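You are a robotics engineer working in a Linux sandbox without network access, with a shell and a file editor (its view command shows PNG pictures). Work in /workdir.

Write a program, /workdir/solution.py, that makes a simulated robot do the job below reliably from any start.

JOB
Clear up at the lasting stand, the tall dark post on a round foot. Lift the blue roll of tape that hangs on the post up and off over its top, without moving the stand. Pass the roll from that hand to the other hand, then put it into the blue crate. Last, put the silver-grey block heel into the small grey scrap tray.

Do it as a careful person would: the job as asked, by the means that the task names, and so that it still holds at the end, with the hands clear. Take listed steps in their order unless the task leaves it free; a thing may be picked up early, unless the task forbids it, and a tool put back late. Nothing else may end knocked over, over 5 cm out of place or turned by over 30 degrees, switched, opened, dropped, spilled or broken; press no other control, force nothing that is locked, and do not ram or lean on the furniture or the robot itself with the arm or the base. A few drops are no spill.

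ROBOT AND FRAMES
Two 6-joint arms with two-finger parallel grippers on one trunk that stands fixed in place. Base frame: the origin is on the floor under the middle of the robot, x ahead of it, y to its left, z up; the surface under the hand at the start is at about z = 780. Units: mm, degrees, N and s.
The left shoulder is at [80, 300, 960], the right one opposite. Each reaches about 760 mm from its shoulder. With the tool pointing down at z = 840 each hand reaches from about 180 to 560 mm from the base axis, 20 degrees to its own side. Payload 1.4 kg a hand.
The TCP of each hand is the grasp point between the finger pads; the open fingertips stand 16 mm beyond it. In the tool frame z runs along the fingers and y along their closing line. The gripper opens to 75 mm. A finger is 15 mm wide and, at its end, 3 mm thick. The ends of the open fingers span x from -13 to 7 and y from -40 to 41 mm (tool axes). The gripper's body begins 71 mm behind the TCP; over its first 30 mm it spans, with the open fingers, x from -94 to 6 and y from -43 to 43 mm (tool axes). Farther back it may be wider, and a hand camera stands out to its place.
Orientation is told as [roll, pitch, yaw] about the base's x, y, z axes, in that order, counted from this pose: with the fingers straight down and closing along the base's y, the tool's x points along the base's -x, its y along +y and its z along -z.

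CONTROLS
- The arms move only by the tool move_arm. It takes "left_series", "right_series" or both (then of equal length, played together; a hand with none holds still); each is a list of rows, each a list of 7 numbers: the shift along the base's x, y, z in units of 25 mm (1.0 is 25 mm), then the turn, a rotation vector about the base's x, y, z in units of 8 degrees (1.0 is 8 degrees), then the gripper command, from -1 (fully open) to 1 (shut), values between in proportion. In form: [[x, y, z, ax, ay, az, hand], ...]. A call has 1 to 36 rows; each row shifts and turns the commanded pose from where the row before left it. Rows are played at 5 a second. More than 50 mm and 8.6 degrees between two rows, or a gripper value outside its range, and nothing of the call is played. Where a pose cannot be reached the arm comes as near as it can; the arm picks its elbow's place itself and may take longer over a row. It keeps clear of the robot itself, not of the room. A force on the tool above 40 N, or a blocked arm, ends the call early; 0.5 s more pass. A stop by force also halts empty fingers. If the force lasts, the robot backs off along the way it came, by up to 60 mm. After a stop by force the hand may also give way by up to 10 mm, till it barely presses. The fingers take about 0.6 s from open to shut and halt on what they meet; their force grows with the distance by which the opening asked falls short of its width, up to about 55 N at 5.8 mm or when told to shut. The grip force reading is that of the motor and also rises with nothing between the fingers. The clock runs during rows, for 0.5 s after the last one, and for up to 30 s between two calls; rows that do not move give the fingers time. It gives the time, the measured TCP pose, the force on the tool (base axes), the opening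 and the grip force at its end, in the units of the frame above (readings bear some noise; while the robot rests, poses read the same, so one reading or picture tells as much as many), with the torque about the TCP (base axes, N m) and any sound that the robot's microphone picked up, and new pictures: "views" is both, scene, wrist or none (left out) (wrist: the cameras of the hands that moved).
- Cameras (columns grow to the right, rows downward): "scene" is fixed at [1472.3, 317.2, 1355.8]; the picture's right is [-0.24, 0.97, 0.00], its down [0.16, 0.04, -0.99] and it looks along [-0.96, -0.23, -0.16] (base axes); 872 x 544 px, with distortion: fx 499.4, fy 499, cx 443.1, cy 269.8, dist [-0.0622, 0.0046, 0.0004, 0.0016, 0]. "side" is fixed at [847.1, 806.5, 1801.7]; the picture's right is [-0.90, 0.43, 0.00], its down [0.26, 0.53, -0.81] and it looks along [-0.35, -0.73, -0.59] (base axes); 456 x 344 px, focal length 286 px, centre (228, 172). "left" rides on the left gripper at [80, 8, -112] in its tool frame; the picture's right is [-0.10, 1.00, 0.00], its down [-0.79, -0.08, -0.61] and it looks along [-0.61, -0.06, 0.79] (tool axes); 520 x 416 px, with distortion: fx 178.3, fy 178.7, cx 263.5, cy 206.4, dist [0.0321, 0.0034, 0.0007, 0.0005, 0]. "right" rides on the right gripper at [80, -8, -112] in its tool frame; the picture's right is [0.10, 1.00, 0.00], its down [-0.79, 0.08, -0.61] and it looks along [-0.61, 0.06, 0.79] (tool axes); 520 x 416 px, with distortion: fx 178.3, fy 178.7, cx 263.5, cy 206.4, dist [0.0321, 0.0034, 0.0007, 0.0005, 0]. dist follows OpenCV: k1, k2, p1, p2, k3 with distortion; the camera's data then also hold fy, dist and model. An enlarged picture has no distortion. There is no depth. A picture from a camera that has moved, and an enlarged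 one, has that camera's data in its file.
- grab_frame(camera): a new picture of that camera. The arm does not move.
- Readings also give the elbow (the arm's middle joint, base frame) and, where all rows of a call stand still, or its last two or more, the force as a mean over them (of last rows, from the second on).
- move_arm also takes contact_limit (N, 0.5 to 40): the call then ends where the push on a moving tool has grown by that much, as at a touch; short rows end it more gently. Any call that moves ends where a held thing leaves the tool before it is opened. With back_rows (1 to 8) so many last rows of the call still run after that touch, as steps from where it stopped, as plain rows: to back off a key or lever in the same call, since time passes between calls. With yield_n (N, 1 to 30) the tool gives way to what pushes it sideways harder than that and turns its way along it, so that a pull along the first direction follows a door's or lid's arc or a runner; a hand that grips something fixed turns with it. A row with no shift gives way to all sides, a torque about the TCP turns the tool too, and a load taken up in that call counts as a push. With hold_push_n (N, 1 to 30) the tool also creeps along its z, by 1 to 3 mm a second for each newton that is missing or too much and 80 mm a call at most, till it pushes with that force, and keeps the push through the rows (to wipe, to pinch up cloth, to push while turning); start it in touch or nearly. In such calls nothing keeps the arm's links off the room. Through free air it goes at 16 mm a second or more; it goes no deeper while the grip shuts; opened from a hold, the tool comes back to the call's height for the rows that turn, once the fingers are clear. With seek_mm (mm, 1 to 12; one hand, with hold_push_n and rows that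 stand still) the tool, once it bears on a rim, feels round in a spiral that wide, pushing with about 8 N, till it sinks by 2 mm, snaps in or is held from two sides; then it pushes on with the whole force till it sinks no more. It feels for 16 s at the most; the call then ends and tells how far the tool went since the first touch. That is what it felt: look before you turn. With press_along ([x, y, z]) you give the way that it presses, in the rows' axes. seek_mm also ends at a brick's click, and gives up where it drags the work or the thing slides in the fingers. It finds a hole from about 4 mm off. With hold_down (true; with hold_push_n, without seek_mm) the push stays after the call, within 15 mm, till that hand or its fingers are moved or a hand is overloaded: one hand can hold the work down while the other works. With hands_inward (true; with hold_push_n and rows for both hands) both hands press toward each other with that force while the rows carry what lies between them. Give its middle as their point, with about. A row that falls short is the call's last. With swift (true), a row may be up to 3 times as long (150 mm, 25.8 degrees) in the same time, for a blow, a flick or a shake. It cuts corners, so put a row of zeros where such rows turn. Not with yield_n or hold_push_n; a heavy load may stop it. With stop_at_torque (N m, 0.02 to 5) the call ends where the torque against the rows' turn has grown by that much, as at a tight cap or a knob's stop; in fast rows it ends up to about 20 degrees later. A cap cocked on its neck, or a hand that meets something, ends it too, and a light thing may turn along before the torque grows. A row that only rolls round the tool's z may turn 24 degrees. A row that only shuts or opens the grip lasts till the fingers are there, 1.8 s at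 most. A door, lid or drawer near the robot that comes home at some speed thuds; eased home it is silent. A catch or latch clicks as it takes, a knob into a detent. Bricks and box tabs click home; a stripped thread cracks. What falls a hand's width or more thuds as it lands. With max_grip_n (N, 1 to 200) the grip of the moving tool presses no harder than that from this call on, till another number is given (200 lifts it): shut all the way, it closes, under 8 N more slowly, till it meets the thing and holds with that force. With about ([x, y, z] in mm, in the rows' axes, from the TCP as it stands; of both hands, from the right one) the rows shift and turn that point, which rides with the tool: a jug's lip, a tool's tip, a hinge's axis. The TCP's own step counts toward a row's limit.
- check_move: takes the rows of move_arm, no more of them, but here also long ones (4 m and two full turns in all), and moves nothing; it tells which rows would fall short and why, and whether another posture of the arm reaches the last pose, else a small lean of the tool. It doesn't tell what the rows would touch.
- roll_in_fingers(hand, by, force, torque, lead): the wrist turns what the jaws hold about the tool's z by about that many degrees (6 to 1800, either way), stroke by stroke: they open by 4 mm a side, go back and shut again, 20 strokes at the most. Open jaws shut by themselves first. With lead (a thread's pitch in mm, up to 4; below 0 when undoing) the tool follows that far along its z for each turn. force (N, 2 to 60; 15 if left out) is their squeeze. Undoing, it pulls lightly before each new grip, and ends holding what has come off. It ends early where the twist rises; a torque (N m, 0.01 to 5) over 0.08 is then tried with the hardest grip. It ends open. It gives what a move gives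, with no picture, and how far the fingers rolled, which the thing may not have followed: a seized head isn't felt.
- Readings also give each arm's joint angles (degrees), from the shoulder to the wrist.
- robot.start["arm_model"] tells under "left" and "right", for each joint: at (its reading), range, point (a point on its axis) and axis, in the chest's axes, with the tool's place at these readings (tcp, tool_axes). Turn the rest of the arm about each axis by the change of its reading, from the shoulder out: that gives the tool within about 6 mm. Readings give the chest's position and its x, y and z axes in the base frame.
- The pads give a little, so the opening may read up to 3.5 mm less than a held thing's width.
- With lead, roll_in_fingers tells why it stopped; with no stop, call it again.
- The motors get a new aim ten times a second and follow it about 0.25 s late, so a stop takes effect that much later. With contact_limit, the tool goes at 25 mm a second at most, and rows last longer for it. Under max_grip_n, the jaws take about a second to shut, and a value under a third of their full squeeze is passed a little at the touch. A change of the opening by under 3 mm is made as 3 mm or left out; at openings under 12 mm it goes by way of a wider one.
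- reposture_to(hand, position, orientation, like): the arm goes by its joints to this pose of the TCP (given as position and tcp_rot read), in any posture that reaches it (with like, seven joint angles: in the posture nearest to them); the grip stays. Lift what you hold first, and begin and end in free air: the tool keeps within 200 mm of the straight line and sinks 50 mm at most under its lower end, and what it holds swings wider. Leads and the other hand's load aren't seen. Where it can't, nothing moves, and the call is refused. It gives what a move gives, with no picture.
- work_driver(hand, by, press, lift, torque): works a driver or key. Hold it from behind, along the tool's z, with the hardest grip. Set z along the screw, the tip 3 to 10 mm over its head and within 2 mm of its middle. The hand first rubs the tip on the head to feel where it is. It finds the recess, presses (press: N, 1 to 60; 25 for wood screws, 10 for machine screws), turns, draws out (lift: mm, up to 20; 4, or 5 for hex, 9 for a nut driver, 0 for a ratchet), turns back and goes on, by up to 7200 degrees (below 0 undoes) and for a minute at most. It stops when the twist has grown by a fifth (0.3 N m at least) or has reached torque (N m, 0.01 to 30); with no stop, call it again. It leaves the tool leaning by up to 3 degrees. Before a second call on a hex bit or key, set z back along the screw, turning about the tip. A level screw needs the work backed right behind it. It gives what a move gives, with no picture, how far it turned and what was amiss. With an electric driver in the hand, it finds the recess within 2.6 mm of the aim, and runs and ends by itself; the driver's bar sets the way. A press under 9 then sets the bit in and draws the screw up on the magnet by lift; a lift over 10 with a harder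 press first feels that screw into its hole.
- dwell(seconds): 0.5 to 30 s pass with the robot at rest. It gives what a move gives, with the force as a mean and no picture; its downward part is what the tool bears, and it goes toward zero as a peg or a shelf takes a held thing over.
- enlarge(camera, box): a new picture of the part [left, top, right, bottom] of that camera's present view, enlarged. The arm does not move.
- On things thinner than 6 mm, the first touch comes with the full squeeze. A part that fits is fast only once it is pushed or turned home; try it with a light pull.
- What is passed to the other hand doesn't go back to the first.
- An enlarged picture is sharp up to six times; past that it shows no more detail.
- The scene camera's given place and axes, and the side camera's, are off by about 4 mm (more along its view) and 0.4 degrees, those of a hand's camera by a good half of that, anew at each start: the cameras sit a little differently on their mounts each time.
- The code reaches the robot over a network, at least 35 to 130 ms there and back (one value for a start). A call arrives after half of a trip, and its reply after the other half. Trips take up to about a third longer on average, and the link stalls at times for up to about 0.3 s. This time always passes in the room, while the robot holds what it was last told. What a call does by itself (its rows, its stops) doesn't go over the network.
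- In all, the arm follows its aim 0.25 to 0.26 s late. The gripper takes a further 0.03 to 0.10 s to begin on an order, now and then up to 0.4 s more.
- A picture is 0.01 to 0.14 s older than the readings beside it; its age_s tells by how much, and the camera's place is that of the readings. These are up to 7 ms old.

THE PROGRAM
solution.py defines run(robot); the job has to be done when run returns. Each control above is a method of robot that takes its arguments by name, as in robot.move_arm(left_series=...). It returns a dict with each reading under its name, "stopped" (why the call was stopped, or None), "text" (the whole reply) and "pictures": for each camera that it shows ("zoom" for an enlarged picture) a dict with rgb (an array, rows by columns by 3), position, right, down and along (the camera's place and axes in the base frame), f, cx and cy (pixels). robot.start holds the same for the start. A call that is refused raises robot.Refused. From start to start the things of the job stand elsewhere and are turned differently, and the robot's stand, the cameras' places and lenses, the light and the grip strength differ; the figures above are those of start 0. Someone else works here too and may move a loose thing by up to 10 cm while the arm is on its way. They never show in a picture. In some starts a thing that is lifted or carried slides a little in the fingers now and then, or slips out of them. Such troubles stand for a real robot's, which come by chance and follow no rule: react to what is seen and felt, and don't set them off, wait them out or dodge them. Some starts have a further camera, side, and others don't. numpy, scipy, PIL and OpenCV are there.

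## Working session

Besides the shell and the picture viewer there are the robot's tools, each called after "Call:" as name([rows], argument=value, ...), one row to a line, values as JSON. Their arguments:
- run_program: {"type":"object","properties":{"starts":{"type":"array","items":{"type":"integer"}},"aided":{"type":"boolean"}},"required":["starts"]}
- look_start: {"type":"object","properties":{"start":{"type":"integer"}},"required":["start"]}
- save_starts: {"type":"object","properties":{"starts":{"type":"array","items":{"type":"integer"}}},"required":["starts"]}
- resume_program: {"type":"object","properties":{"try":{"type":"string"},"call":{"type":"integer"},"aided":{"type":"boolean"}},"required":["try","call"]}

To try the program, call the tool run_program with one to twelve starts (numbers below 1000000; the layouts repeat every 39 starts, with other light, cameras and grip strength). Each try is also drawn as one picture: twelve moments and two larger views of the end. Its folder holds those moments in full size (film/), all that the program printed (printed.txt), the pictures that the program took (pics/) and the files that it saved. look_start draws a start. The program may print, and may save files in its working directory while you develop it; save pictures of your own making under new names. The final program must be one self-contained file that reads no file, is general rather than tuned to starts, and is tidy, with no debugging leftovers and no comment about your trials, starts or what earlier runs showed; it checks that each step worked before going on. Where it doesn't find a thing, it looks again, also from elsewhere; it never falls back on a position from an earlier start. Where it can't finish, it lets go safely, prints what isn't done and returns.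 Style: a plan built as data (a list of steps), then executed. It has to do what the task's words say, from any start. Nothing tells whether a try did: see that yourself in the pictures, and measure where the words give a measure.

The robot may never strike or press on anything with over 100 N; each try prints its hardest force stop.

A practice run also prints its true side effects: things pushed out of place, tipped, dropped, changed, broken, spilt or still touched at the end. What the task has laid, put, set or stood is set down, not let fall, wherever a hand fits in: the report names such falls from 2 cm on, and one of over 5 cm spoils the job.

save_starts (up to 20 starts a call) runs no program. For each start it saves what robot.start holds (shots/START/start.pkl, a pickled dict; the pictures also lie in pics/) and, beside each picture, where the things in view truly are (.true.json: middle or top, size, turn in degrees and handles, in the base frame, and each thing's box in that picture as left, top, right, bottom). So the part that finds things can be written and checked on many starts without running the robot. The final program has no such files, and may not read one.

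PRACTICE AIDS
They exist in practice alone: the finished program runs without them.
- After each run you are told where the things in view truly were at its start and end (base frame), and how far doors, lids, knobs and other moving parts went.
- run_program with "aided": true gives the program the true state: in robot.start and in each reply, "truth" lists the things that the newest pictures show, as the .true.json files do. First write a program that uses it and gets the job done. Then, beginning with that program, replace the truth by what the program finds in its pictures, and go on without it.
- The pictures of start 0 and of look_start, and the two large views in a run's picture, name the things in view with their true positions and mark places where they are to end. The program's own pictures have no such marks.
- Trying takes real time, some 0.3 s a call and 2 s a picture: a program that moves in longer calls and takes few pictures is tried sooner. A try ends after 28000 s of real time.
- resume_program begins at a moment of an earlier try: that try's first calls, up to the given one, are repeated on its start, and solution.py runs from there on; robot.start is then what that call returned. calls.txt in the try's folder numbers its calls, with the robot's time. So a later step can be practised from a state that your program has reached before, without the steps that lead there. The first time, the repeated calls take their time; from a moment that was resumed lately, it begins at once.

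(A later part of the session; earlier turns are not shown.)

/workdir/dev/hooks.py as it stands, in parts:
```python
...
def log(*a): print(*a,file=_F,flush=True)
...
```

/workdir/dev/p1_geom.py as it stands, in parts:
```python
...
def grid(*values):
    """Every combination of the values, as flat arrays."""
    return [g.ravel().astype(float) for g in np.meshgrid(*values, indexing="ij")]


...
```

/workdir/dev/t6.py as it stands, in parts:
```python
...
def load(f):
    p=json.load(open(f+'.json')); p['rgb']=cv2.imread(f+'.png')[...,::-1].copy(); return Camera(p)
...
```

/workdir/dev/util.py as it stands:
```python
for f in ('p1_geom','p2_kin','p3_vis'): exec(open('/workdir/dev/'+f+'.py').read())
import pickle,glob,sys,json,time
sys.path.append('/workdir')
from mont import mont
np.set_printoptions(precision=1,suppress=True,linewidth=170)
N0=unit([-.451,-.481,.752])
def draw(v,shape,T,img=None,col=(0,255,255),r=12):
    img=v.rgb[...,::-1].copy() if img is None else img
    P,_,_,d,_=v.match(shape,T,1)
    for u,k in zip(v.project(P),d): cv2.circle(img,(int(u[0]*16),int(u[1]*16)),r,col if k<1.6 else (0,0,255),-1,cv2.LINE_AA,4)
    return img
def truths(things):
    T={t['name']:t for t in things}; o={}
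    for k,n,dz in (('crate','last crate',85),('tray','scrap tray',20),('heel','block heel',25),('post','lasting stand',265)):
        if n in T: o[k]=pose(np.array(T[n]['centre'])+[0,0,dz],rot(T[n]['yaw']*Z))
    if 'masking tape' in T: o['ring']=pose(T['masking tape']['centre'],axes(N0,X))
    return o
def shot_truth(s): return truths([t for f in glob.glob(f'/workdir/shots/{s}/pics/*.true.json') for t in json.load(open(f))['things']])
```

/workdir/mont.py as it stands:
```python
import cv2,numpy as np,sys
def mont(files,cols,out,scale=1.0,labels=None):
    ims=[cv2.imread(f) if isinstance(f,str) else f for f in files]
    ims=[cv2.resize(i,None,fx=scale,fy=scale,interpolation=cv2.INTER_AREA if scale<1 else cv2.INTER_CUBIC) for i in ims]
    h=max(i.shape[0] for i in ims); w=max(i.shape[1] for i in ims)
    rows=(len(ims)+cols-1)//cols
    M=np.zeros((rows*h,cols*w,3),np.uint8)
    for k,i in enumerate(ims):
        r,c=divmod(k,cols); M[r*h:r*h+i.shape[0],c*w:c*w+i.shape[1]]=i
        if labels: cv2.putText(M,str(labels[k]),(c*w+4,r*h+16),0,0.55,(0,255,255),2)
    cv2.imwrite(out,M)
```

View /workdir/runs/010_start35/film.png

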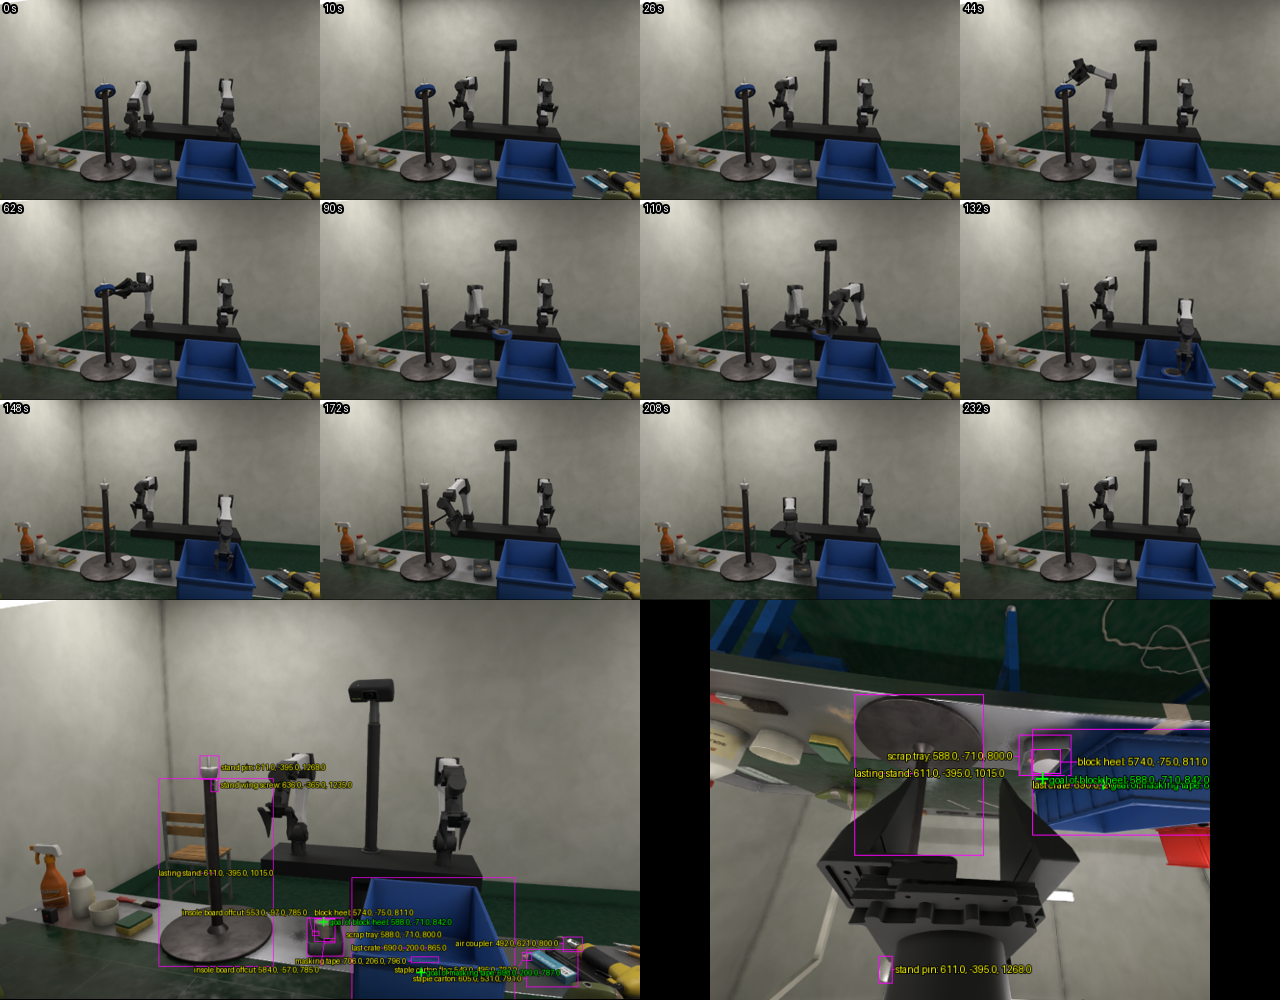

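```bash
cd /workdir/dev; grep -h "HEEL\|TRAY" ../runs/010_start35/log.txt | cut -c1-140; cat > t17.py <<'E'
from util import *
import matplotlib; matplotlib.use('Agg'); import matplotlib.pyplot as plt
D=[]
for f in sorted(glob.glob('../runs/01*/log.pkl')):
    P,J=pickle.load(open(f,'rb'))
    for side in ('right','left'):
        S=[j for j in J if j[0]==side]
        for a,b in zip(S,S[1:]):
            if b[4].startswith('slide'): D.append([b[1]-a[1],a[1]-a[2],b[1]-b[2],b[2]-a[2]])
D=np.array(D); fig,ax=plt.subplots(2,6,figsize=(19,6.5))
for j in range(6):
    ax[0,j].scatter(np.clip(D[:,0,j],-6,6),D[:,2,j],c=D[:,1,j],cmap='coolwarm',s=12,vmin=-1.2,vmax=1.2); ax[0,j].grid()
    ax[1,j].scatter(D[:,1,j],D[:,2,j],c=np.clip(D[:,0,j],-2,2),cmap='coolwarm',s=12); ax[1,j].grid()
plt.tight_layout(); plt.savefig('../v/b.png',dpi=80)
E
python3 t17.py
```

```text
  see#85 right search<spot<find TRAY 0.51 [596.2 -61.6 815.9] n [-0.01, -0.01, 1.0] d [-5.8 -3.6  3.9  0.6 -0.5 -0.3]
  see#86 right sight<search<spot TRAY 0.81 [593.9 -64.5 816.4] n [0.01, -0.0, 1.0] d [-2.2 -2.9  0.5  0.   0.5  0.5]
  see#88 right sight<spot<find TRAY 0.74 [599.6 -66.  821.6] n [-0.01, -0.01, 1.0] d [ 5.6 -1.5  5.2  0.3 -0.4 -0.6]
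  see#90 right search<spot<find HEEL 0.50 [ 562.  -120.7  840.3] n [-0.01, -0.02, 1.0] d [-0.  -2.8  3.3  1.  -0.6 -1.5]
  see#91 right sight<search<spot HEEL 0.34 [ 564.3 -106.1  828.6] n [0.03, 0.02, 1.0] d [  2.4  14.6 -11.7  -1.3   1.6   2.2]
  see#92 right sight<search<spot HEEL 0.34 [ 564.4 -105.9  828.4] n [0.03, 0.02, 1.0] d [-39.3   0.4  -8.3  -2.3   0.1 -87.6]
  see#93 right sight<search<spot HEEL 0.35 [ 564.5 -184.7  844.1] n [0.02, -0.01, 1.0] d [ 0.4 -3.8  3.7  0.8  1.2  4.9]
  see#94 scene search<spot<find HEEL 0.89 [ 596.6 -283.   840.1] n [0.01, -0.0, 1.0] d [ 6.6  3.   3.1 -0.   0.7 -4.5]
  see#95 scene sight<search<spot HEEL 0.74 [ 597.1 -282.7  840.4] n [-0.0, -0.0, 1.0] d [ 0.5  0.3  0.4  0.  -0.1  2.2]
  see#97 right sight<spot<find HEEL 0.90 [ 604.9 -280.2  844. ] n [0.03, -0.0, 1.0] d [7.9 2.5 3.6 0.2 1.5 1.3]
  see#100 right sight<spot<grasp HEEL 0.78 [ 597.7 -282.1  841.4] n [0.01, -0.01, 1.0] d [-7.2 -1.9 -2.6  0.4  0.8 -0.2]
  see#104 right sight<spot<grasp HEEL 0.80 [ 598.5 -282.5  840.7] n [0.01, -0.0, 1.0] d [ 0.8 -0.4 -0.7  0.2  0.6  1. ]
  see#110 right check_hold<set_down<put_into HEEL 0.73 [ 594.4 -285.4  872.2] n [0.04, 0.0, 1.0] d [-1.8 -2.  -0.1 -0.1 -0.1 -0.2]
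  see#112 right check_hold<set_down<put_into HEEL 0.73 [589.3 -75.9 896.9] n [0.0, 0.01, 1.0] d [-0.5  0.4  0.1  0.2 -0.2 -4.4]
  see#113 right sight<spot<set_down TRAY 0.68 [598.3 -62.9 820.5] n [-0.01, 0.0, 1.0] d [-1.3  3.1 -1.  -0.1 -0.7  0.3]
  see#129 right sight<spot<put_into HEEL 0.69 [582.  -73.2 839. ] n [-0.14, -0.03, 0.99] d [-5.4 -5.2  1.1  2.  -8.  -0.3]Traceback (most recent call last):
  File "/workdir/dev/t17.py", line 2, in <module>
    import matplotlib; matplotlib.use('Agg'); import matplotlib.pyplot as plt
    ^^^^^^^^^^^^^^^^^
ModuleNotFoundError: No module named 'matplotlib'
```

```bash
cd /workdir/dev && ls && wc -l p*.py hooks.py && cat p1_geom.py p2_kin.py
```

```text
arm0.py
arm1.py
base.py
build.sh
e1.py
e2.py
e3.py
hooks.py
k1.py
k2.py
m0.txt
m1.txt
mock.py
ov.py
p1_geom.py
p2_kin.py
p3_ring.py
p3_vis.py
p4_things.py
p5_arm.py
p6_job.py
ringfit.py
ringobs.pkl
sm.py
t1.py
t10.py
t11.py
t12.py
t13.py
t14.py
t15.py
t16.py
t17.py
t2.py
t3.py
t4.py
t5.py
t6.py
t7.py
t8.py
t9.py
util.py
  153 p1_geom.py
  124 p2_kin.py
   66 p3_ring.py
  247 p3_vis.py
  161 p4_things.py
  179 p5_arm.py
  419 p6_job.py
   71 hooks.py
 1420 total
"""Clear up at the lasting stand: roll off the post, hand to hand, into the crate; heel into the tray.

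Lengths are in mm and angles in degrees, in the robot's base frame unless said otherwise.
"""
from collections import namedtuple

import cv2
import numpy as np
from scipy.ndimage import map_coordinates
from scipy.optimize import least_squares
from scipy.spatial import cKDTree
from scipy.spatial.transform import Rotation

# ---------------------------------------------------------------- geometry

X, Y, Z = np.eye(3)
TOOL_DOWN = np.diag([-1.0, 1.0, -1.0])


def norm(v):
    return np.linalg.norm(v, axis=-1)


def unit(v):
    v = np.asarray(v, float)
    return v / (norm(v)[..., None] + 1e-12)


def rot(vector):
    """Rotation matrices of rotation vectors."""
    vector = np.asarray(vector, float)
    return Rotation.from_rotvec(vector.reshape(-1, 3), degrees=True).as_matrix().reshape(*vector.shape, 3)


def rotvec(matrix):
    return Rotation.from_matrix(matrix).as_rotvec(degrees=True)


def heading(angle):
    """Level unit vectors at these angles from the x axis."""
    a = np.radians(angle)
    return np.stack([np.cos(a), np.sin(a), np.zeros_like(a)], -1)


def bearing(v):
    return np.degrees(np.arctan2(v[..., 1], v[..., 0]))


def axes(z, y):
    """The rotation with this z axis whose y axis lies nearest to y."""
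    z, y = np.broadcast_arrays(unit(z), np.asarray(y, float))
    x = unit(np.cross(y, z))
    return np.stack([x, np.cross(z, x), z], -1)


def tilt_to(z):
    """The smallest rotation that takes the upright to this direction."""
    return rot(unit(np.cross(Z, z)) * np.degrees(np.arccos(np.clip(z[2], -1, 1))))


def pose(position=(0, 0, 0), rotation=np.eye(3)):
    """4 x 4 poses; both arguments may be stacks."""
    position = np.asarray(position, float)
    T = np.zeros(np.broadcast_shapes(position.shape[:-1], rotation.shape[:-2]) + (4, 4))
    T[..., :3, :3], T[..., :3, 3], T[..., 3, 3] = rotation, position, 1
    return T


def inv(T):
    return np.linalg.inv(T)


def place(T):
    return T[..., :3, 3]


def apply(T, points):
    return np.asarray(points, float) @ np.swapaxes(T[..., :3, :3], -1, -2) + T[..., None, :3, 3]


def gap(A, B):
    """The shift and the turn that lead from pose A to pose B."""
    turn = rotvec(B[..., :3, :3] @ np.swapaxes(A[..., :3, :3], -1, -2))
    return np.concatenate([place(B) - place(A), turn], -1)


def moved(T, step):
    """Pose T after a shift and a turn about its own origin."""
    step = np.asarray(step, float)
    return pose(place(T) + step[..., :3], rot(step[..., 3:]) @ T[..., :3, :3])


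def shifted(T, shift):
    return pose(shift) @ T


def backed(T, distance):
    """Tool poses drawn back along the fingers."""
    return T @ pose([0, 0, -distance])


def glide(A, B, mm=15.0, degrees=4.0):
    """Poses along the straight way from A to B, without A."""
    step = gap(A, B)
    n = int(max(norm(step[:3]) / mm, norm(step[3:]) / degrees)) + 1
    return moved(A, np.outer(np.arange(1, n + 1) / n, step))


def grid(*values):
    """Every combination of the values, as flat arrays."""
    return [g.ravel().astype(float) for g in np.meshgrid(*values, indexing="ij")]


class Camera:
    """A picture with its camera; pixel (0, 0) is the middle of the first pixel."""

    def __init__(self, picture):
        self.rgb = picture["rgb"]
        self.height, self.width = self.rgb.shape[:2]
        turn = np.column_stack([picture["right"], picture["down"], picture["along"]])
        self.T = pose(picture["position"], Rotation.from_matrix(turn).as_matrix())
        self.f = float(picture["f"])
        self.K = np.array([[self.f, 0, picture["cx"] - 0.5],
                           [0, picture.get("fy", self.f), picture["cy"] - 0.5], [0, 0, 1]])
        self.dist = np.array(picture.get("dist", np.zeros(5)), float)

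    @property
    def eye(self):
        return place(self.T)

    def project(self, points):
        p = (np.asarray(points, float) - self.eye) @ self.T[:3, :3]
        x, y = np.moveaxis(p[..., :2] / np.maximum(p[..., 2:], 1e-3), -1, 0)
        k1, k2, p1, p2, k3 = self.dist
        r = np.minimum(x * x + y * y, 5.0)
        scale = 1 + r * (k1 + r * (k2 + r * k3))
        u = x * scale + 2 * p1 * x * y + p2 * (r + 2 * x * x)
        v = y * scale + 2 * p2 * x * y + p1 * (r + 2 * y * y)
        return np.stack([u, v], -1) * np.diag(self.K)[:2] + self.K[:2, 2]

    def rays(self, pixels):
        flat = cv2.undistortPoints(np.asarray(pixels, float).reshape(-1, 1, 2), self.K, self.dist)[:, 0]
        return unit(np.column_stack([flat, np.ones(len(flat))]) @ self.T[:3, :3].T)

    def on_level(self, pixels, z):
        """Where the rays of these pixels meet the level z; far away if they don't."""
        rays = self.rays(pixels)
        return self.eye + rays * ((z - self.eye[2]) / np.minimum(rays[:, 2], -1e-3))[:, None]

    def shows(self, pixels, border=3):
        return ((pixels >= border) & (pixels < [self.width - border, self.height - border])).all(-1)


# ---------------------------------------------------------------- the arms' shape

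JOINTS = [0, 1, 3, 4, 5, 6]  # the places in a reading that belong to real joints
OPEN = 75.0


def hand_balls(opening):
    """Balls (x, y, z, radius in the tool frame) that cover a gripper and its camera."""
    finger = [(-2, 1, 10, 7), (-5, 3, -2, 10), (-10, 6, -18, 15), (-14, 13, -42, 21),
              (-45, 14, -50, 23), (-78, 16, -60, 20), (-14, 16, -64, 21)]
    balls = [(x, s * (opening / 2 + y), z, r) for x, y, z, r in finger for s in (1, -1)]
    balls += [(x, y, -76, 22) for x in (-15, -72) for y in (-25, 25)]
    balls += [(-44, 0, -105, 33), (-44, 0, -135, 33), (-44, 0, -168, 36),
              (10, 0, -122, 14), (45, 0, -122, 14), (85, 0, -120, 26)]
    return np.array(balls, float)


class Chain:
    """The kinematics of one arm; joint vectors may be stacks."""

    def __init__(self, start, side):
        model = start["arm_model"][side]
        chest = pose(start["chest position"], np.array(start["chest axes"]).T)
        self.zero = np.array(model["at"])[JOINTS]
        self.low, self.high = np.array(model["range"])[JOINTS].T
        self.points = apply(chest, np.array(model["point"])[JOINTS])
        self.axes = unit(np.array(model["axis"])[JOINTS] @ chest[:3, :3].T)
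        self.tool = chest @ pose(model["tcp"], Rotation.from_matrix(np.array(model["tool_axes"]).T).as_matrix())
        self.base = self.points[0]

    def links(self, q):
        """How each link has moved from where it was at the model's readings."""
        T, out = np.eye(4), []
        for i, (point, axis) in enumerate(zip(self.points, self.axes)):
            R = rot((q[..., i, None] - self.zero[i]) * axis)
            T = T @ pose(point - R @ point, R)
            out.append(T)
        return np.stack(out, -3)

    def forward(self, q):
        return self.links(q)[..., -1, :, :] @ self.tool

    def state(self, q):
        """The tool's pose, and a point and the direction of each joint's axis."""
        L = self.links(q)
        points = np.einsum("...kij,kj->...ki", L[..., :3, :3], self.points) + place(L)
        return L[..., -1, :, :] @ self.tool, points, np.einsum("...kij,kj->...ki", L[..., :3, :3], self.axes)

    def inverse(self, T, seed=None, rounds=30):
        """Joints for these poses, and how many degrees they keep from their limits (-inf: out of reach)."""
        if seed is None:
            seed = np.zeros(T.shape[:-2] + (6,)) + [0, 10, 90, 20, 90, 0]
            seed[..., 0] = bearing(place(T) - 150 * T[..., :3, 2] - self.base) * self.axes[0, 2]
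        q = np.broadcast_to(seed, T.shape[:-2] + (6,)).astype(float)
        weight = np.array([1, 1, 1, 3, 3, 3])
        for _ in range(rounds):
            tool, points, directions = self.state(q)
            error = gap(tool, T) * weight
            if np.abs(error).max() < 0.02:
                break
            swing = np.radians(np.cross(directions, place(tool)[..., None, :] - points))
            Jt = np.concatenate([swing, directions], -1) * weight
            step = np.linalg.solve(Jt @ np.swapaxes(Jt, -1, -2) + 0.02 * np.eye(6), Jt @ error[..., None])[..., 0]
            step *= np.minimum(1, 25 / (np.abs(step).max(-1, keepdims=True) + 1e-9))
            q = q + step
            q[..., :5] = np.clip(q[..., :5], self.low[:5], self.high[:5])
            q[..., 5] = (q[..., 5] + 180) % 360 - 180
        return q, np.where((norm(error) < 0.5) & (np.abs(q[..., 5]) < self.high[5]), self.slack(q), -np.inf)

    def slack(self, q):
        """Degrees to the nearest joint limit, or to a nearly stretched elbow or folded wrist."""
        low, high = self.low + [0, 0, 12, 0, 10, 0], self.high - [0, 0, 12, 0, 10, 0]
        return np.minimum(q - low, high - q).min(-1)

    def balls(self, q, on_tool):
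        """Centres and radii of balls that cover the arm and the given balls on its tool."""
        tool, points, directions = self.state(q)
        shoulder, elbow, wrist, motor = (points[..., k, :] for k in (1, 2, 3, 4))
        centres = [shoulder + (elbow - shoulder) * s for s in (0.5, 0.75, 1.0)]
        centres += [elbow + (wrist - elbow) * s for s in (0.2, 0.4, 0.6, 0.8, 1.0)]
        centres += [motor + 0.6 * (motor - apply(tool, [[-44, 0, -166]])[..., 0, :])]
        radii = [40, 42, 55, 55, 45, 42, 40, 44, 48]
        return (np.concatenate([np.stack(centres, -2), apply(tool, on_tool[:, :3])], -2),
                np.concatenate([radii, on_tool[:, 3]]))


# Obstacles are functions that give the distance of points from them.

def box(T, half):
    back = inv(T)

    def distance(points):
        d = np.abs(points @ back[:3, :3].T + place(back)) - half
        return norm(np.maximum(d, 0)) + np.minimum(d.max(-1), 0)
    return distance


def tube(T, radius, bottom, top, hole=-np.inf):
    back = inv(T)

    def distance(points):
        p = points @ back[:3, :3].T + place(back)
        r, z = norm(p[..., :2]), p[..., 2]
        d = np.stack([np.maximum(r - radius, hole - r), np.maximum(z - top, bottom - z)], -1)
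        return norm(np.maximum(d, 0)) + np.minimum(d.max(-1), 0)
    return distance


def walls(T, length, width, height, thickness):
    """The four walls of an open box whose pose is the middle of its rim."""
    t = thickness / 2
    sides = [((s * (length / 2 - t), 0), (t, width / 2)) for s in (1, -1)]
    sides += [((0, s * (width / 2 - t)), (length / 2, t)) for s in (1, -1)]
    return [box(T @ pose([*middle, -height / 2]), [*half, height / 2]) for middle, half in sides]


def cluster(centres, radii):
    def distance(points):
        squares = (points ** 2).sum(-1)[..., None] + (centres ** 2).sum(-1)[..., None, :]
        squares = squares - 2 * points @ np.swapaxes(centres, -1, -2)
        return (np.sqrt(np.abs(squares)) - radii).min(-1)
    return distance
```

```bash
cd /workdir/dev && cat p3_vis.py p4_things.py
```

```text
# ---------------------------------------------------------------- the things' shapes

class Shape:
    """A surface through copies of a convex outline, listed counter-clockwise and from its underside up.

    Each level is (x scale, y scale, x shift, z). `creases` are the levels that show as lines,
    `rim` is the level where its well-lit top begins, `blue` tells which edges to match it to,
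    and `share` is the part of its lines that has to show for a full score.
    """

    def __init__(self, outline, levels, spacing, creases=(), rim=None, blue=False, share=0.75):
        levels = np.array(levels, float)
        flat = np.asarray(outline) * levels[:, None, :2] + levels[:, None, 2:3] * [1, 0]
        self.grid = V = np.concatenate([flat, np.broadcast_to(levels[:, None, 3:], flat.shape[:2] + (1,))], -1)
        W = np.roll(V, -1, 1)
        self.corners = np.stack([V[:-1], W[:-1], W[1:], V[1:]], 2)
        self.middles = self.corners.mean(2)
        self.normals = unit(np.cross(W[1:] - V[:-1], V[1:] - W[:-1]))
        self.creases = np.isin(np.arange(len(V)), creases)[:, None]
        self.dimming = np.zeros((len(V), 1))  # 1 where a crease leads off the top, -1 where onto it
        if rim is not None:
            self.dimming[rim:rim + 2, 0] = -1, 1
        self.spacing, self.rim, self.blue, self.share = spacing, rim, blue, share

    def dots(self, starts, ends):
        """Evenly spaced points on line pieces, with the index of each one's piece."""
        run = np.concatenate([[0], np.cumsum(norm(ends - starts))])
        at = np.arange(self.spacing / 2, run[-1], self.spacing)
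        k = np.searchsorted(run, at) - 1
        return starts[k] + unit(ends - starts)[k] * (at - run[k])[:, None], k

    def lines(self, eye):
        """Points on the lines seen from the eye, the ways along and across them, and their dimming."""
        V, W = self.grid, np.roll(self.grid, -1, 1)
        front = ((eye - self.middles) * self.normals).sum(-1) > 0
        below, above = np.pad(front, ((1, 0), (0, 0))), np.pad(front, ((0, 1), (0, 0)))
        level = (below != above) | (self.creases & below)
        upright = front != np.roll(front, 1, 1)
        padded = np.pad(self.middles, ((1, 1), (0, 0), (0, 0)))
        faces = np.concatenate([np.where(below[..., None], padded[:-1], padded[1:])[level],
                                np.where(front[..., None], self.middles, np.roll(self.middles, 1, 1))[upright]])
        starts, ends = np.concatenate([V[level], V[:-1][upright]]), np.concatenate([W[level], V[1:][upright]])
        dimming = np.concatenate([(self.dimming * (below & above))[level], np.zeros(upright.sum())])
        points, k = self.dots(starts, ends)
        along = unit(ends - starts)[k]
        off = unit(np.cross(along, points - eye))
        off *= np.sign(((points - faces[k]) * off).sum(1))[:, None]
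        seen = self.depth(eye, points, front) > norm(points - eye) - 6
        if self.blue:  # blue before blue makes no border
            seen &= np.isinf(self.depth(eye, points + 0.5 * off, front))
        return points[seen], along[seen], off[seen], dimming[k][seen]

    def depth(self, eye, points, front):
        """How far from the eye the rays through these points first meet one of the front faces."""
        corners, normals = self.corners[front] - eye, self.normals[front]
        rays = unit(points - eye)
        sides = np.cross(np.roll(corners, -1, 1), corners)
        within = (rays @ sides.reshape(-1, 3).T).reshape(len(rays), len(corners), 4).min(-1) >= 0
        reach = (corners[:, 0] * normals).sum(-1) / np.minimum(rays @ normals.T, -1e-9)
        return np.where(within, reach, np.inf).min(1, initial=np.inf)


def circle(sides=60):
    return heading(np.arange(sides) * 360 / sides)[:, :2]


def rounded_box(length, width, corner):
    return np.concatenate([(np.array([length, width]) / 2 - corner) * np.sign(heading(a + 45.0)[:2])
                           + corner * heading(a + np.linspace(0, 90, 5))[:, :2] for a in range(0, 360, 90)])


def turned(profile):
    return [(r, r, 0, z) for r, z in profile]


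ROLL_RADIUS, ROLL_CORE, ROLL_HOLE, ROLL_WIDTH = 56.0, 41.0, 38.0, 25.0  # the tape is wound on a card core
CAP_HEIGHT, PIN_HEIGHT = 30.0, 34.0
CRATE_SIZE, TRAY_SIZE, HEEL_SIZE = (400.0, 300.0, 170.0), (140.0, 100.0, 40.0), (56.0, 60.0, 50.0)
HEEL_SIDE = np.array([(28, 24), (25.5, 27.5), (17, 29.3), (7, 30), (-2, 29.3), (-10, 27.4), (-16.5, 24.3),
                      (-22, 19.8), (-25.5, 14.3), (-27.6, 7.5), (-28.3, 0)])

# The origins: the roll's middle, the top of the post's cap, the middle of the others' tops.
ROLL = Shape(circle(), turned([(41, -12.5), (56, -12.5), (56, 12.5), (41, 12.5)]), 2.0, blue=True, share=0.5)
POST = Shape(circle(), turned([(16.15, -170), (16.15, -30), (19.8, -30), (22.4, -22), (24.7, -12), (24.9, -1),
                               (23.9, 0), (4.5, 0), (4.5, 31.7), (3, 33.7), (0, 33.7)]), 2.0, creases=[2])
CRATE = Shape(rounded_box(400, 300, 6), [(0.99, 0.99, 0, -170), (0.99, 0.99, 0, -158), (0.965, 0.955, 0, -158),
                                         (0.98, 0.975, 0, -14), (1, 1, 0, -14), (1, 1, 0, 0), (0, 0, 0, 0)],
              6.0, rim=5, blue=True)
TRAY = Shape(rounded_box(140, 100, 11), [(0.96, 0.945, 0, -39), (1, 1, 0, 0), (0.973, 0.962, 0, 0), (0, 0, 0, 0)],
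             3.0, creases=[1, 2], rim=1)
HEEL = Shape(np.concatenate([HEEL_SIDE, HEEL_SIDE[-2::-1] * [1, -1]]),
             [(0, 0, 3.7, -50), (0.6, 0.6, 3.7, -50), (0.61, 0.61, 3.7, -45), (0.7, 0.7, 3.2, -21), (1, 1, 0, 0),
              (0, 0, 0, 0)], 2.0, creases=[1, 2, 4], rim=4)


# ---------------------------------------------------------------- finding shapes in pictures

Fit = namedtuple("Fit", "T score info")


def sample(image, pixels):
    u, v = np.moveaxis(pixels.astype(np.float32), -1, 0)
    return cv2.remap(image, u.copy(), v.copy(), cv2.INTER_LINEAR, borderMode=cv2.BORDER_REPLICATE)


def blue_mask(rgb):
    red, green, blue = np.moveaxis(cv2.GaussianBlur(rgb.astype(np.float32), (0, 0), 1.0), -1, 0)
    mask = (blue - red > 0.25 * (blue + red + 12)) & (blue - green > 0.1 * (blue + green + 12))
    return cv2.morphologyEx(mask.astype(np.uint8), cv2.MORPH_OPEN, np.ones((2, 2), np.uint8))


def blue_edges(rgb, mask):
    """Points on the border of what is blue, to a fraction of a pixel, and their outward normals."""
    contours = [c[:, 0] for c in cv2.findContours(mask, cv2.RETR_LIST, cv2.CHAIN_APPROX_NONE)[0] if len(c) > 20]
    points = np.concatenate(contours + [[[0, 0]]])
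    soft = cv2.GaussianBlur(mask.astype(np.float32), (0, 0), 2)
    normals = -unit(np.stack([cv2.Sobel(soft, -1, *d)[points[:, 1], points[:, 0]] for d in ((1, 0), (0, 1))], -1))
    colours = sample(rgb.astype(np.float32), points[:, None] + np.arange(-3, 4.1, 0.25)[:, None] * normals[:, None])
    inner, outer = colours[:, :4].mean(1, keepdims=True), colours[:, -4:].mean(1, keepdims=True)
    share = ((colours - outer) * (inner - outer)).sum(-1) / (((inner - outer) ** 2).sum(-1) + 1)
    points = points + (np.clip(share, 0, 1).sum(1) / 4 - 3.125)[:, None] * normals
    return np.column_stack([points, normals, np.zeros(len(points))])


def all_edges(rgb):
    """Points where the colour changes, to a fraction of a pixel, each once for either way of its normal."""
    soft = np.sqrt(cv2.GaussianBlur(rgb.astype(np.float32), (0, 0), 1.1) + 4)
    gx, gy = (cv2.Sobel(soft, -1, *d) / 8 for d in ((1, 0), (0, 1)))
    xx, yy, xy = (gx * gx).mean(-1), (gy * gy).mean(-1), (gx * gy).mean(-1)
    strength = np.sqrt(xx + yy)
    v, u = np.nonzero(strength > max(0.05, 2.5 * np.median(strength)))
    normals = heading(np.degrees(np.arctan2(2 * xy[v, u], xx[v, u] - yy[v, u])) / 2)[:, :2]
    points = np.column_stack([u, v]).astype(float)
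    before, at, after = (map_coordinates(strength, (points + s * normals)[:, ::-1].T, order=1, mode="nearest")
                         for s in (-1, 0, 1))
    peak = (at > before) & (at >= after)
    points = (points + normals * (0.5 * (after - before) / (2 * at - before - after + 1e-9))[:, None])[peak]
    dimming = -np.sign(gx[v, u].sum(1) * normals[:, 0] + gy[v, u].sum(1) * normals[:, 1])
    edges = np.column_stack([points, normals[peak], dimming[peak]])
    return np.concatenate([edges, edges * [1, 1, -1, -1, -1]])


class View(Camera):
    """A picture in which shapes can be searched and fitted."""

    def __init__(self, picture):
        super().__init__(picture)
        self.blue, self.known_edges = blue_mask(self.rgb), {}

    def edges(self, shape):
        """Rows of pixel (2), normal (2) and dimming along the normal, with a store for their search trees."""
        if shape.blue not in self.known_edges:
            edges = blue_edges(self.rgb, self.blue) if shape.blue else all_edges(self.rgb)
            never_empty = np.concatenate([edges[self.shows(edges[:, :2])], [[-1e3, -1e3, 1, 0, 0]]])
            self.known_edges[shape.blue] = never_empty, {}
        return self.known_edges[shape.blue]

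    def match(self, shape, T, reach):
        """The shape's lines at this pose, and how far each of their points is from a like edge, in pixels."""
        local, along, off, dimming = shape.lines(apply(inv(T), [self.eye])[0])
        points = apply(T, local)
        pixels = self.project(points)
        normals = unit(self.project(apply(T, local + 0.2 * along)) - pixels)[:, ::-1] * [1, -1]
        flip = ((self.project(apply(T, local + 0.2 * off)) - pixels) * normals).sum(1) < 0
        normals[flip] *= -1
        edges, trees = self.edges(shape)
        lever = 6 if reach < 3 else 20 if reach < 10 else 60
        if lever not in trees:
            trees[lever] = cKDTree(edges * [1, 1, lever, lever, lever / 2])
        nearest = edges[trees[lever].query(np.column_stack([pixels, lever * normals, lever / 2 * dimming]))[1]]
        offset = nearest[:, :2] - pixels
        across = (offset * normals).sum(1)
        unlike = ((nearest[:, 2:4] * normals).sum(1) < (0.9 if reach < 3 else 0.7)) | (nearest[:, 4] * dimming < 0)
        distance = np.where(unlike, 1e3, np.maximum(np.abs(across), norm(offset) - 1.5))
        seen = self.shows(pixels)
        if shape.blue and reach <= 1:  # a line with blue on both sides can't be judged
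            seen &= ~sample(self.blue, pixels[:, None] + np.array([[-2], [2], [5]]) * normals[:, None]).all(1)
        return points[seen], normals[seen], across[seen], distance[seen], len(points)

    def fit(self, shape, T, spread, reach):
        """Pull a pose onto the edges. It is trusted within `spread` (mm and degrees, per axis), and its lines
        may be `reach` mm off. The score is the share of its lines that end up on edges."""
        start, prior = T, 1 / np.asarray(spread, float) ** 2
        pixels = reach * self.f / norm(place(T) - self.eye)
        info = np.zeros((6, 6))
        for scale in np.concatenate([np.geomspace(max(pixels, 1.5), 1.5, 10), [1, 1, 1]]):
            points, normals, across, distance, _ = self.match(shape, T, scale)
            swings = np.radians(np.cross(np.eye(3)[:, None], points - place(T)))
            nudges = np.concatenate([np.broadcast_to(np.eye(3)[:, None], swings.shape), swings])
            J = ((self.project(points + 0.05 * nudges) - self.project(points)) * normals).sum(-1).T / 0.05
            weight = 1 / (1 + (distance / scale) ** 2) ** 2 * 60 / (len(points) + 1) / scale
            info = J.T @ (J * weight[:, None])
            T = moved(T, np.linalg.solve(info + np.diag(prior), J.T @ (weight * across) - prior * gap(start, T)))
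        *_, distance, count = self.match(shape, T, 1)
        return Fit(T, np.exp(-(distance / 1.6) ** 2).sum() / max(len(distance), shape.share * count, 1), info)

    def level_guesses(self, shape, middle, radius, count):
        """Likely poses of a level shape whose rim lies within `radius` of `middle`, at its height."""
        cell, bins = shape.spacing, 16
        rim = shape.grid[shape.rim]
        dots, piece = shape.dots(rim, np.roll(rim, -1, 0))
        dots, slopes = dots[::2], bearing(np.roll(rim, -1, 0) - rim)[piece][::2]
        half, pad = int(radius / cell), int(norm(rim).max() / cell) + 2
        points, normals, _ = np.split(self.edges(shape)[0], [2, 4], 1)
        flat = self.on_level(points, middle[2])
        slope = bearing(self.on_level(points + normals[:, ::-1] * [-1, 1], middle[2]) - flat)
        cells = np.rint((flat - middle)[:, :2] / cell).astype(int) + half + pad
        size = 2 * (half + pad) + 1
        inside = ((cells >= 0) & (cells < size)).all(1)
        maps = np.ones((bins, size, size), np.uint8)
        for nudge in (-0.5, 0.5):
            maps[np.rint(slope[inside] * bins / 180 + nudge).astype(int) % bins, cells[inside, 0], cells[inside, 1]] = 0
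        maps = np.exp(-np.minimum([cv2.distanceTransform(m, cv2.DIST_L2, 3) for m in maps], 9) ** 2 / 4)
        maps -= 0.7 * maps.mean(0)
        yaws = np.arange(0, 360 if shape is HEEL else 180, np.degrees(2 * cell / norm(rim).max()))
        scores = np.zeros((len(yaws), 2 * half + 1, 2 * half + 1), np.float32)
        for score, yaw in zip(scores, yaws):
            shifts = np.rint(dots @ rot(yaw * Z).T / cell).astype(int) + pad
            for (i, j, _), b in zip(shifts, np.rint((slopes + yaw) * bins / 180).astype(int) % bins):
                score += maps[b, i:i + 2 * half + 1, j:j + 2 * half + 1]
        guesses = []
        for _ in range(count):
            y, i, j = np.unravel_index(scores.argmax(), scores.shape)
            guesses.append(pose(middle + cell * np.array([i - half, j - half, 0]), rot(yaws[y] * Z)))
            alike = np.abs((yaws - yaws[y] + 90) % 180 - 90) < 25
            scores[alike, max(i - 6, 0):i + 7, max(j - 6, 0):j + 7] = -np.inf
        return guesses

    def roll_guesses(self):
        """For each patch of blue, and each hole in one, the poses of the roll that could make it."""
        contours, family = cv2.findContours(self.blue, cv2.RETR_CCOMP, cv2.CHAIN_APPROX_SIMPLE)
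        tilts, leans = grid([-70, -45, -25, -8, 8, 25, 45, 70], [-10, 10])
        for k, contour in enumerate(contours):
            if cv2.contourArea(contour) < 40:
                continue
            rays = self.rays(cv2.convexHull(contour)[:, 0])
            a, b = np.unravel_index((rays @ rays.T).argmin(), (len(rays),) * 2)
            toward, long = unit(rays[a] + rays[b]), unit(rays[a] - rays[b])
            short = np.cross(toward, long)
            is_hole = family[0, k, 3] >= 0
            distance = 2 * (ROLL_CORE if is_hole else ROLL_RADIUS + 1) / norm(rays[a] - rays[b])
            middle = self.eye + distance * unit(toward + short * ((rays @ short).max() + (rays @ short).min()) / 2)
            normals = rot(leans[:, None] * toward) @ rot(tilts[:, None] * long) @ short
            behind = normals * np.sign(normals @ toward)[:, None] * is_hole * ROLL_WIDTH / 2
            yield pose(middle + behind, axes(normals, long))


# ---------------------------------------------------------------- the job's things

Grips = namedtuple("Grips", "poses opening widths")  # tool poses in a thing's frame; the least and most width


def upward(T):
    """The z axis of a pose, reversed if it points down."""
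    return T[:3, 2] * (1 if T[2, 2] >= 0 else -1)


def levelled(T):
    return pose(place(T), tilt_to(upward(T)).T @ T[:3, :3])


class Thing:
    """A thing of the job and its pose as last seen.

    A fit counts from the score `good` on; `size` is the radius that an enlarged picture of it should cover.
    """

    name, shape, good, size = "", None, 0.5, None
    spread, reach = (15, 15, 10, 1.5, 1.5, 15), 6

    def __init__(self):
        self.T = None

    def starts(self, view, T):
        """Where to begin fits of a thing that is near this pose."""
        T = levelled(T)
        return [T] + [guess for dz in (-8, 0, 8) for guess in view.level_guesses(self.shape, place(T) + dz * Z, 40, 1)]

    def refine(self, view, T):
        """The best fit near this pose."""
        return max((view.fit(self.shape, start, self.spread, self.reach) for start in self.starts(view, T)),
                   key=lambda fit: fit.score)

    def candidates(self, view, bench):
        """Fits anywhere over the bench, the best first."""
        fits = [view.fit(self.shape, T, self.spread, self.reach) for T in self.guesses(view, bench)]
        kept = []
        for fit in sorted(fits, key=lambda fit: -fit.score):
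            if all(norm(place(fit.T) - place(other.T)) > 30 for other in kept):
                kept.append(fit)
        return kept


class Post(Thing):
    """The stand; its x axis points to the wing screw, on which the roll's high side rests."""

    name, shape, good, size = "stand", POST, 0.42, 95.0
    spread, reach = (6, 6, 8, 2, 2, 0.1), 4
    HEIGHT, FOOT_RADIUS, FOOT_HEIGHT = 500.0, 165.0, 11.0

    @staticmethod
    def under(roll):
        """Where the post's top must be for the roll to hang like this."""
        return pose(place(roll), rot(bearing(-upward(roll)) * Z)) @ pose([-4, 0, 45])

    def starts(self, view, T):
        return [shifted(T, dz * Z) for dz in (0, -8, 8)]

    def threads(self, roll):
        x, y, z = place(roll.T) - place(self.T)
        return np.hypot(x, y) < ROLL_HOLE and -150 < z < PIN_HEIGHT + ROLL_WIDTH

    def solids(self):
        T = self.T
        return [tube(T, 17, -self.HEIGHT, 0), tube(T, 25, -CAP_HEIGHT, 0), tube(T, 5, 0, PIN_HEIGHT),
                box(T @ pose([33, 0, -45]), [18, 8, 15]),
                tube(T, self.FOOT_RADIUS, -self.HEIGHT, self.FOOT_HEIGHT - self.HEIGHT)]


class Roll(Thing):
    name, shape, good, size = "roll", ROLL, 0.55, 95.0
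    spread, reach = (30, 30, 30, 25, 25, 25), 12
    WALL = (ROLL_RADIUS + ROLL_HOLE) / 2
    balls = np.column_stack([WALL * heading(np.arange(0, 360, 30)), np.full(12, 16.0)])

    def starts(self, view, T):
        return [T]

    def guesses(self, view, bench):
        def over_bench(point):
            return norm((point - bench)[:2]) < 700 and -60 < (point - bench)[2] < 700
        return [T for Ts in view.roll_guesses() if over_bench(place(Ts[0])) for T in Ts]

    def solids(self):
        return [tube(self.T, ROLL_RADIUS, -ROLL_WIDTH / 2, ROLL_WIDTH / 2, ROLL_HOLE)]

    @staticmethod
    def by_faces():
        """From outside, a finger on either face."""
        angle, side = grid(np.arange(0, 360, 10), [1, -1])
        out = heading(angle)
        return Grips(pose((ROLL_RADIUS - 2) * out, axes(-out, side[:, None] * Z)), 60.0, (18.0, 29.0))

    @classmethod
    def by_wall(cls, pitches):
        """From either face, a finger in the hole and one outside."""
        angle, side, face, pitch = grid(np.arange(0, 360, 15), [1, -1], [1, -1], pitches)
        out, up = heading(angle), face[:, None] * Z
        square = pose(cls.WALL * out + (ROLL_WIDTH / 2 - 3) * up, axes(-up, side[:, None] * out))
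        return Grips(square @ pose(5 * X, rot(-pitch[:, None] * Y)), 45.0, (12.0, 26.0))

    def grips(self):
        return [self.by_wall([20, 30, 40]), self.by_faces()]


class Heel(Thing):
    name, shape, good, size = "heel", HEEL, 0.62, 70.0
    balls = np.array([(x, y, -12, 15) for x in (-12, 15) for y in (-15, 15)] + [(3, 0, -30, 21)], float)

    def guesses(self, view, bench):
        return view.level_guesses(HEEL, bench + (HEEL_SIZE[2] + 7) * Z, 450, 6)

    def solids(self):
        return [tube(self.T, 33, -HEEL_SIZE[2], 0)]

    def grips(self):
        """From above, across its sides or from its flat to its back."""
        angle, pitch = grid([0, 80, 90, 100, 180, 260, 270, 280], [10, 20, 30, 40, 48])
        return [Grips(pose([3, 0, -9], axes(-Z, heading(angle)) @ rot(-pitch[:, None] * Y)), OPEN, (45.0, 66.0))]


class Container(Thing):
    """An open box. Its origin is the middle of its rim; `area` is how far off the middle a thing may be put."""

    outside, wall, bottom, area = (0, 0, 0), 0.0, 0.0, (0, 0)

    def solids(self):
        return walls(self.T, *self.outside, self.wall)

    def spots(self):
        x, y = grid(*(np.linspace(-half, half, 3 + 2 * int(half / 30)) for half in self.area))
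        return apply(self.T, np.column_stack([x, y, np.full(len(x), self.bottom - self.outside[2])]))

    def holds(self, thing):
        x, y, z = apply(inv(self.T), [place(thing.T)])[0]
        return abs(x) < self.outside[0] / 2 - 15 and abs(y) < self.outside[1] / 2 - 15 and z < 75 - self.outside[2]


class Crate(Container):
    name, shape, good = "crate", CRATE, 0.48
    spread, reach = (30, 30, 20, 4, 4, 8), 20
    outside, wall, bottom, area = CRATE_SIZE, 12.0, 4.0, (90, 55)

    def starts(self, view, T):
        return [T]

    def guesses(self, view, bench):
        return view.level_guesses(CRATE, bench + CRATE_SIZE[2] * Z, 600, 8)


class Tray(Container):
    name, shape, good, size = "tray", TRAY, 0.6, 115.0
    outside, wall, bottom, area = TRAY_SIZE, 3.0, 4.0, (14, 4)

    def guesses(self, view, bench):
        return [T for dz in (-8, 8) for T in view.level_guesses(TRAY, bench + (TRAY_SIZE[2] + dz) * Z, 450, 4)]
```

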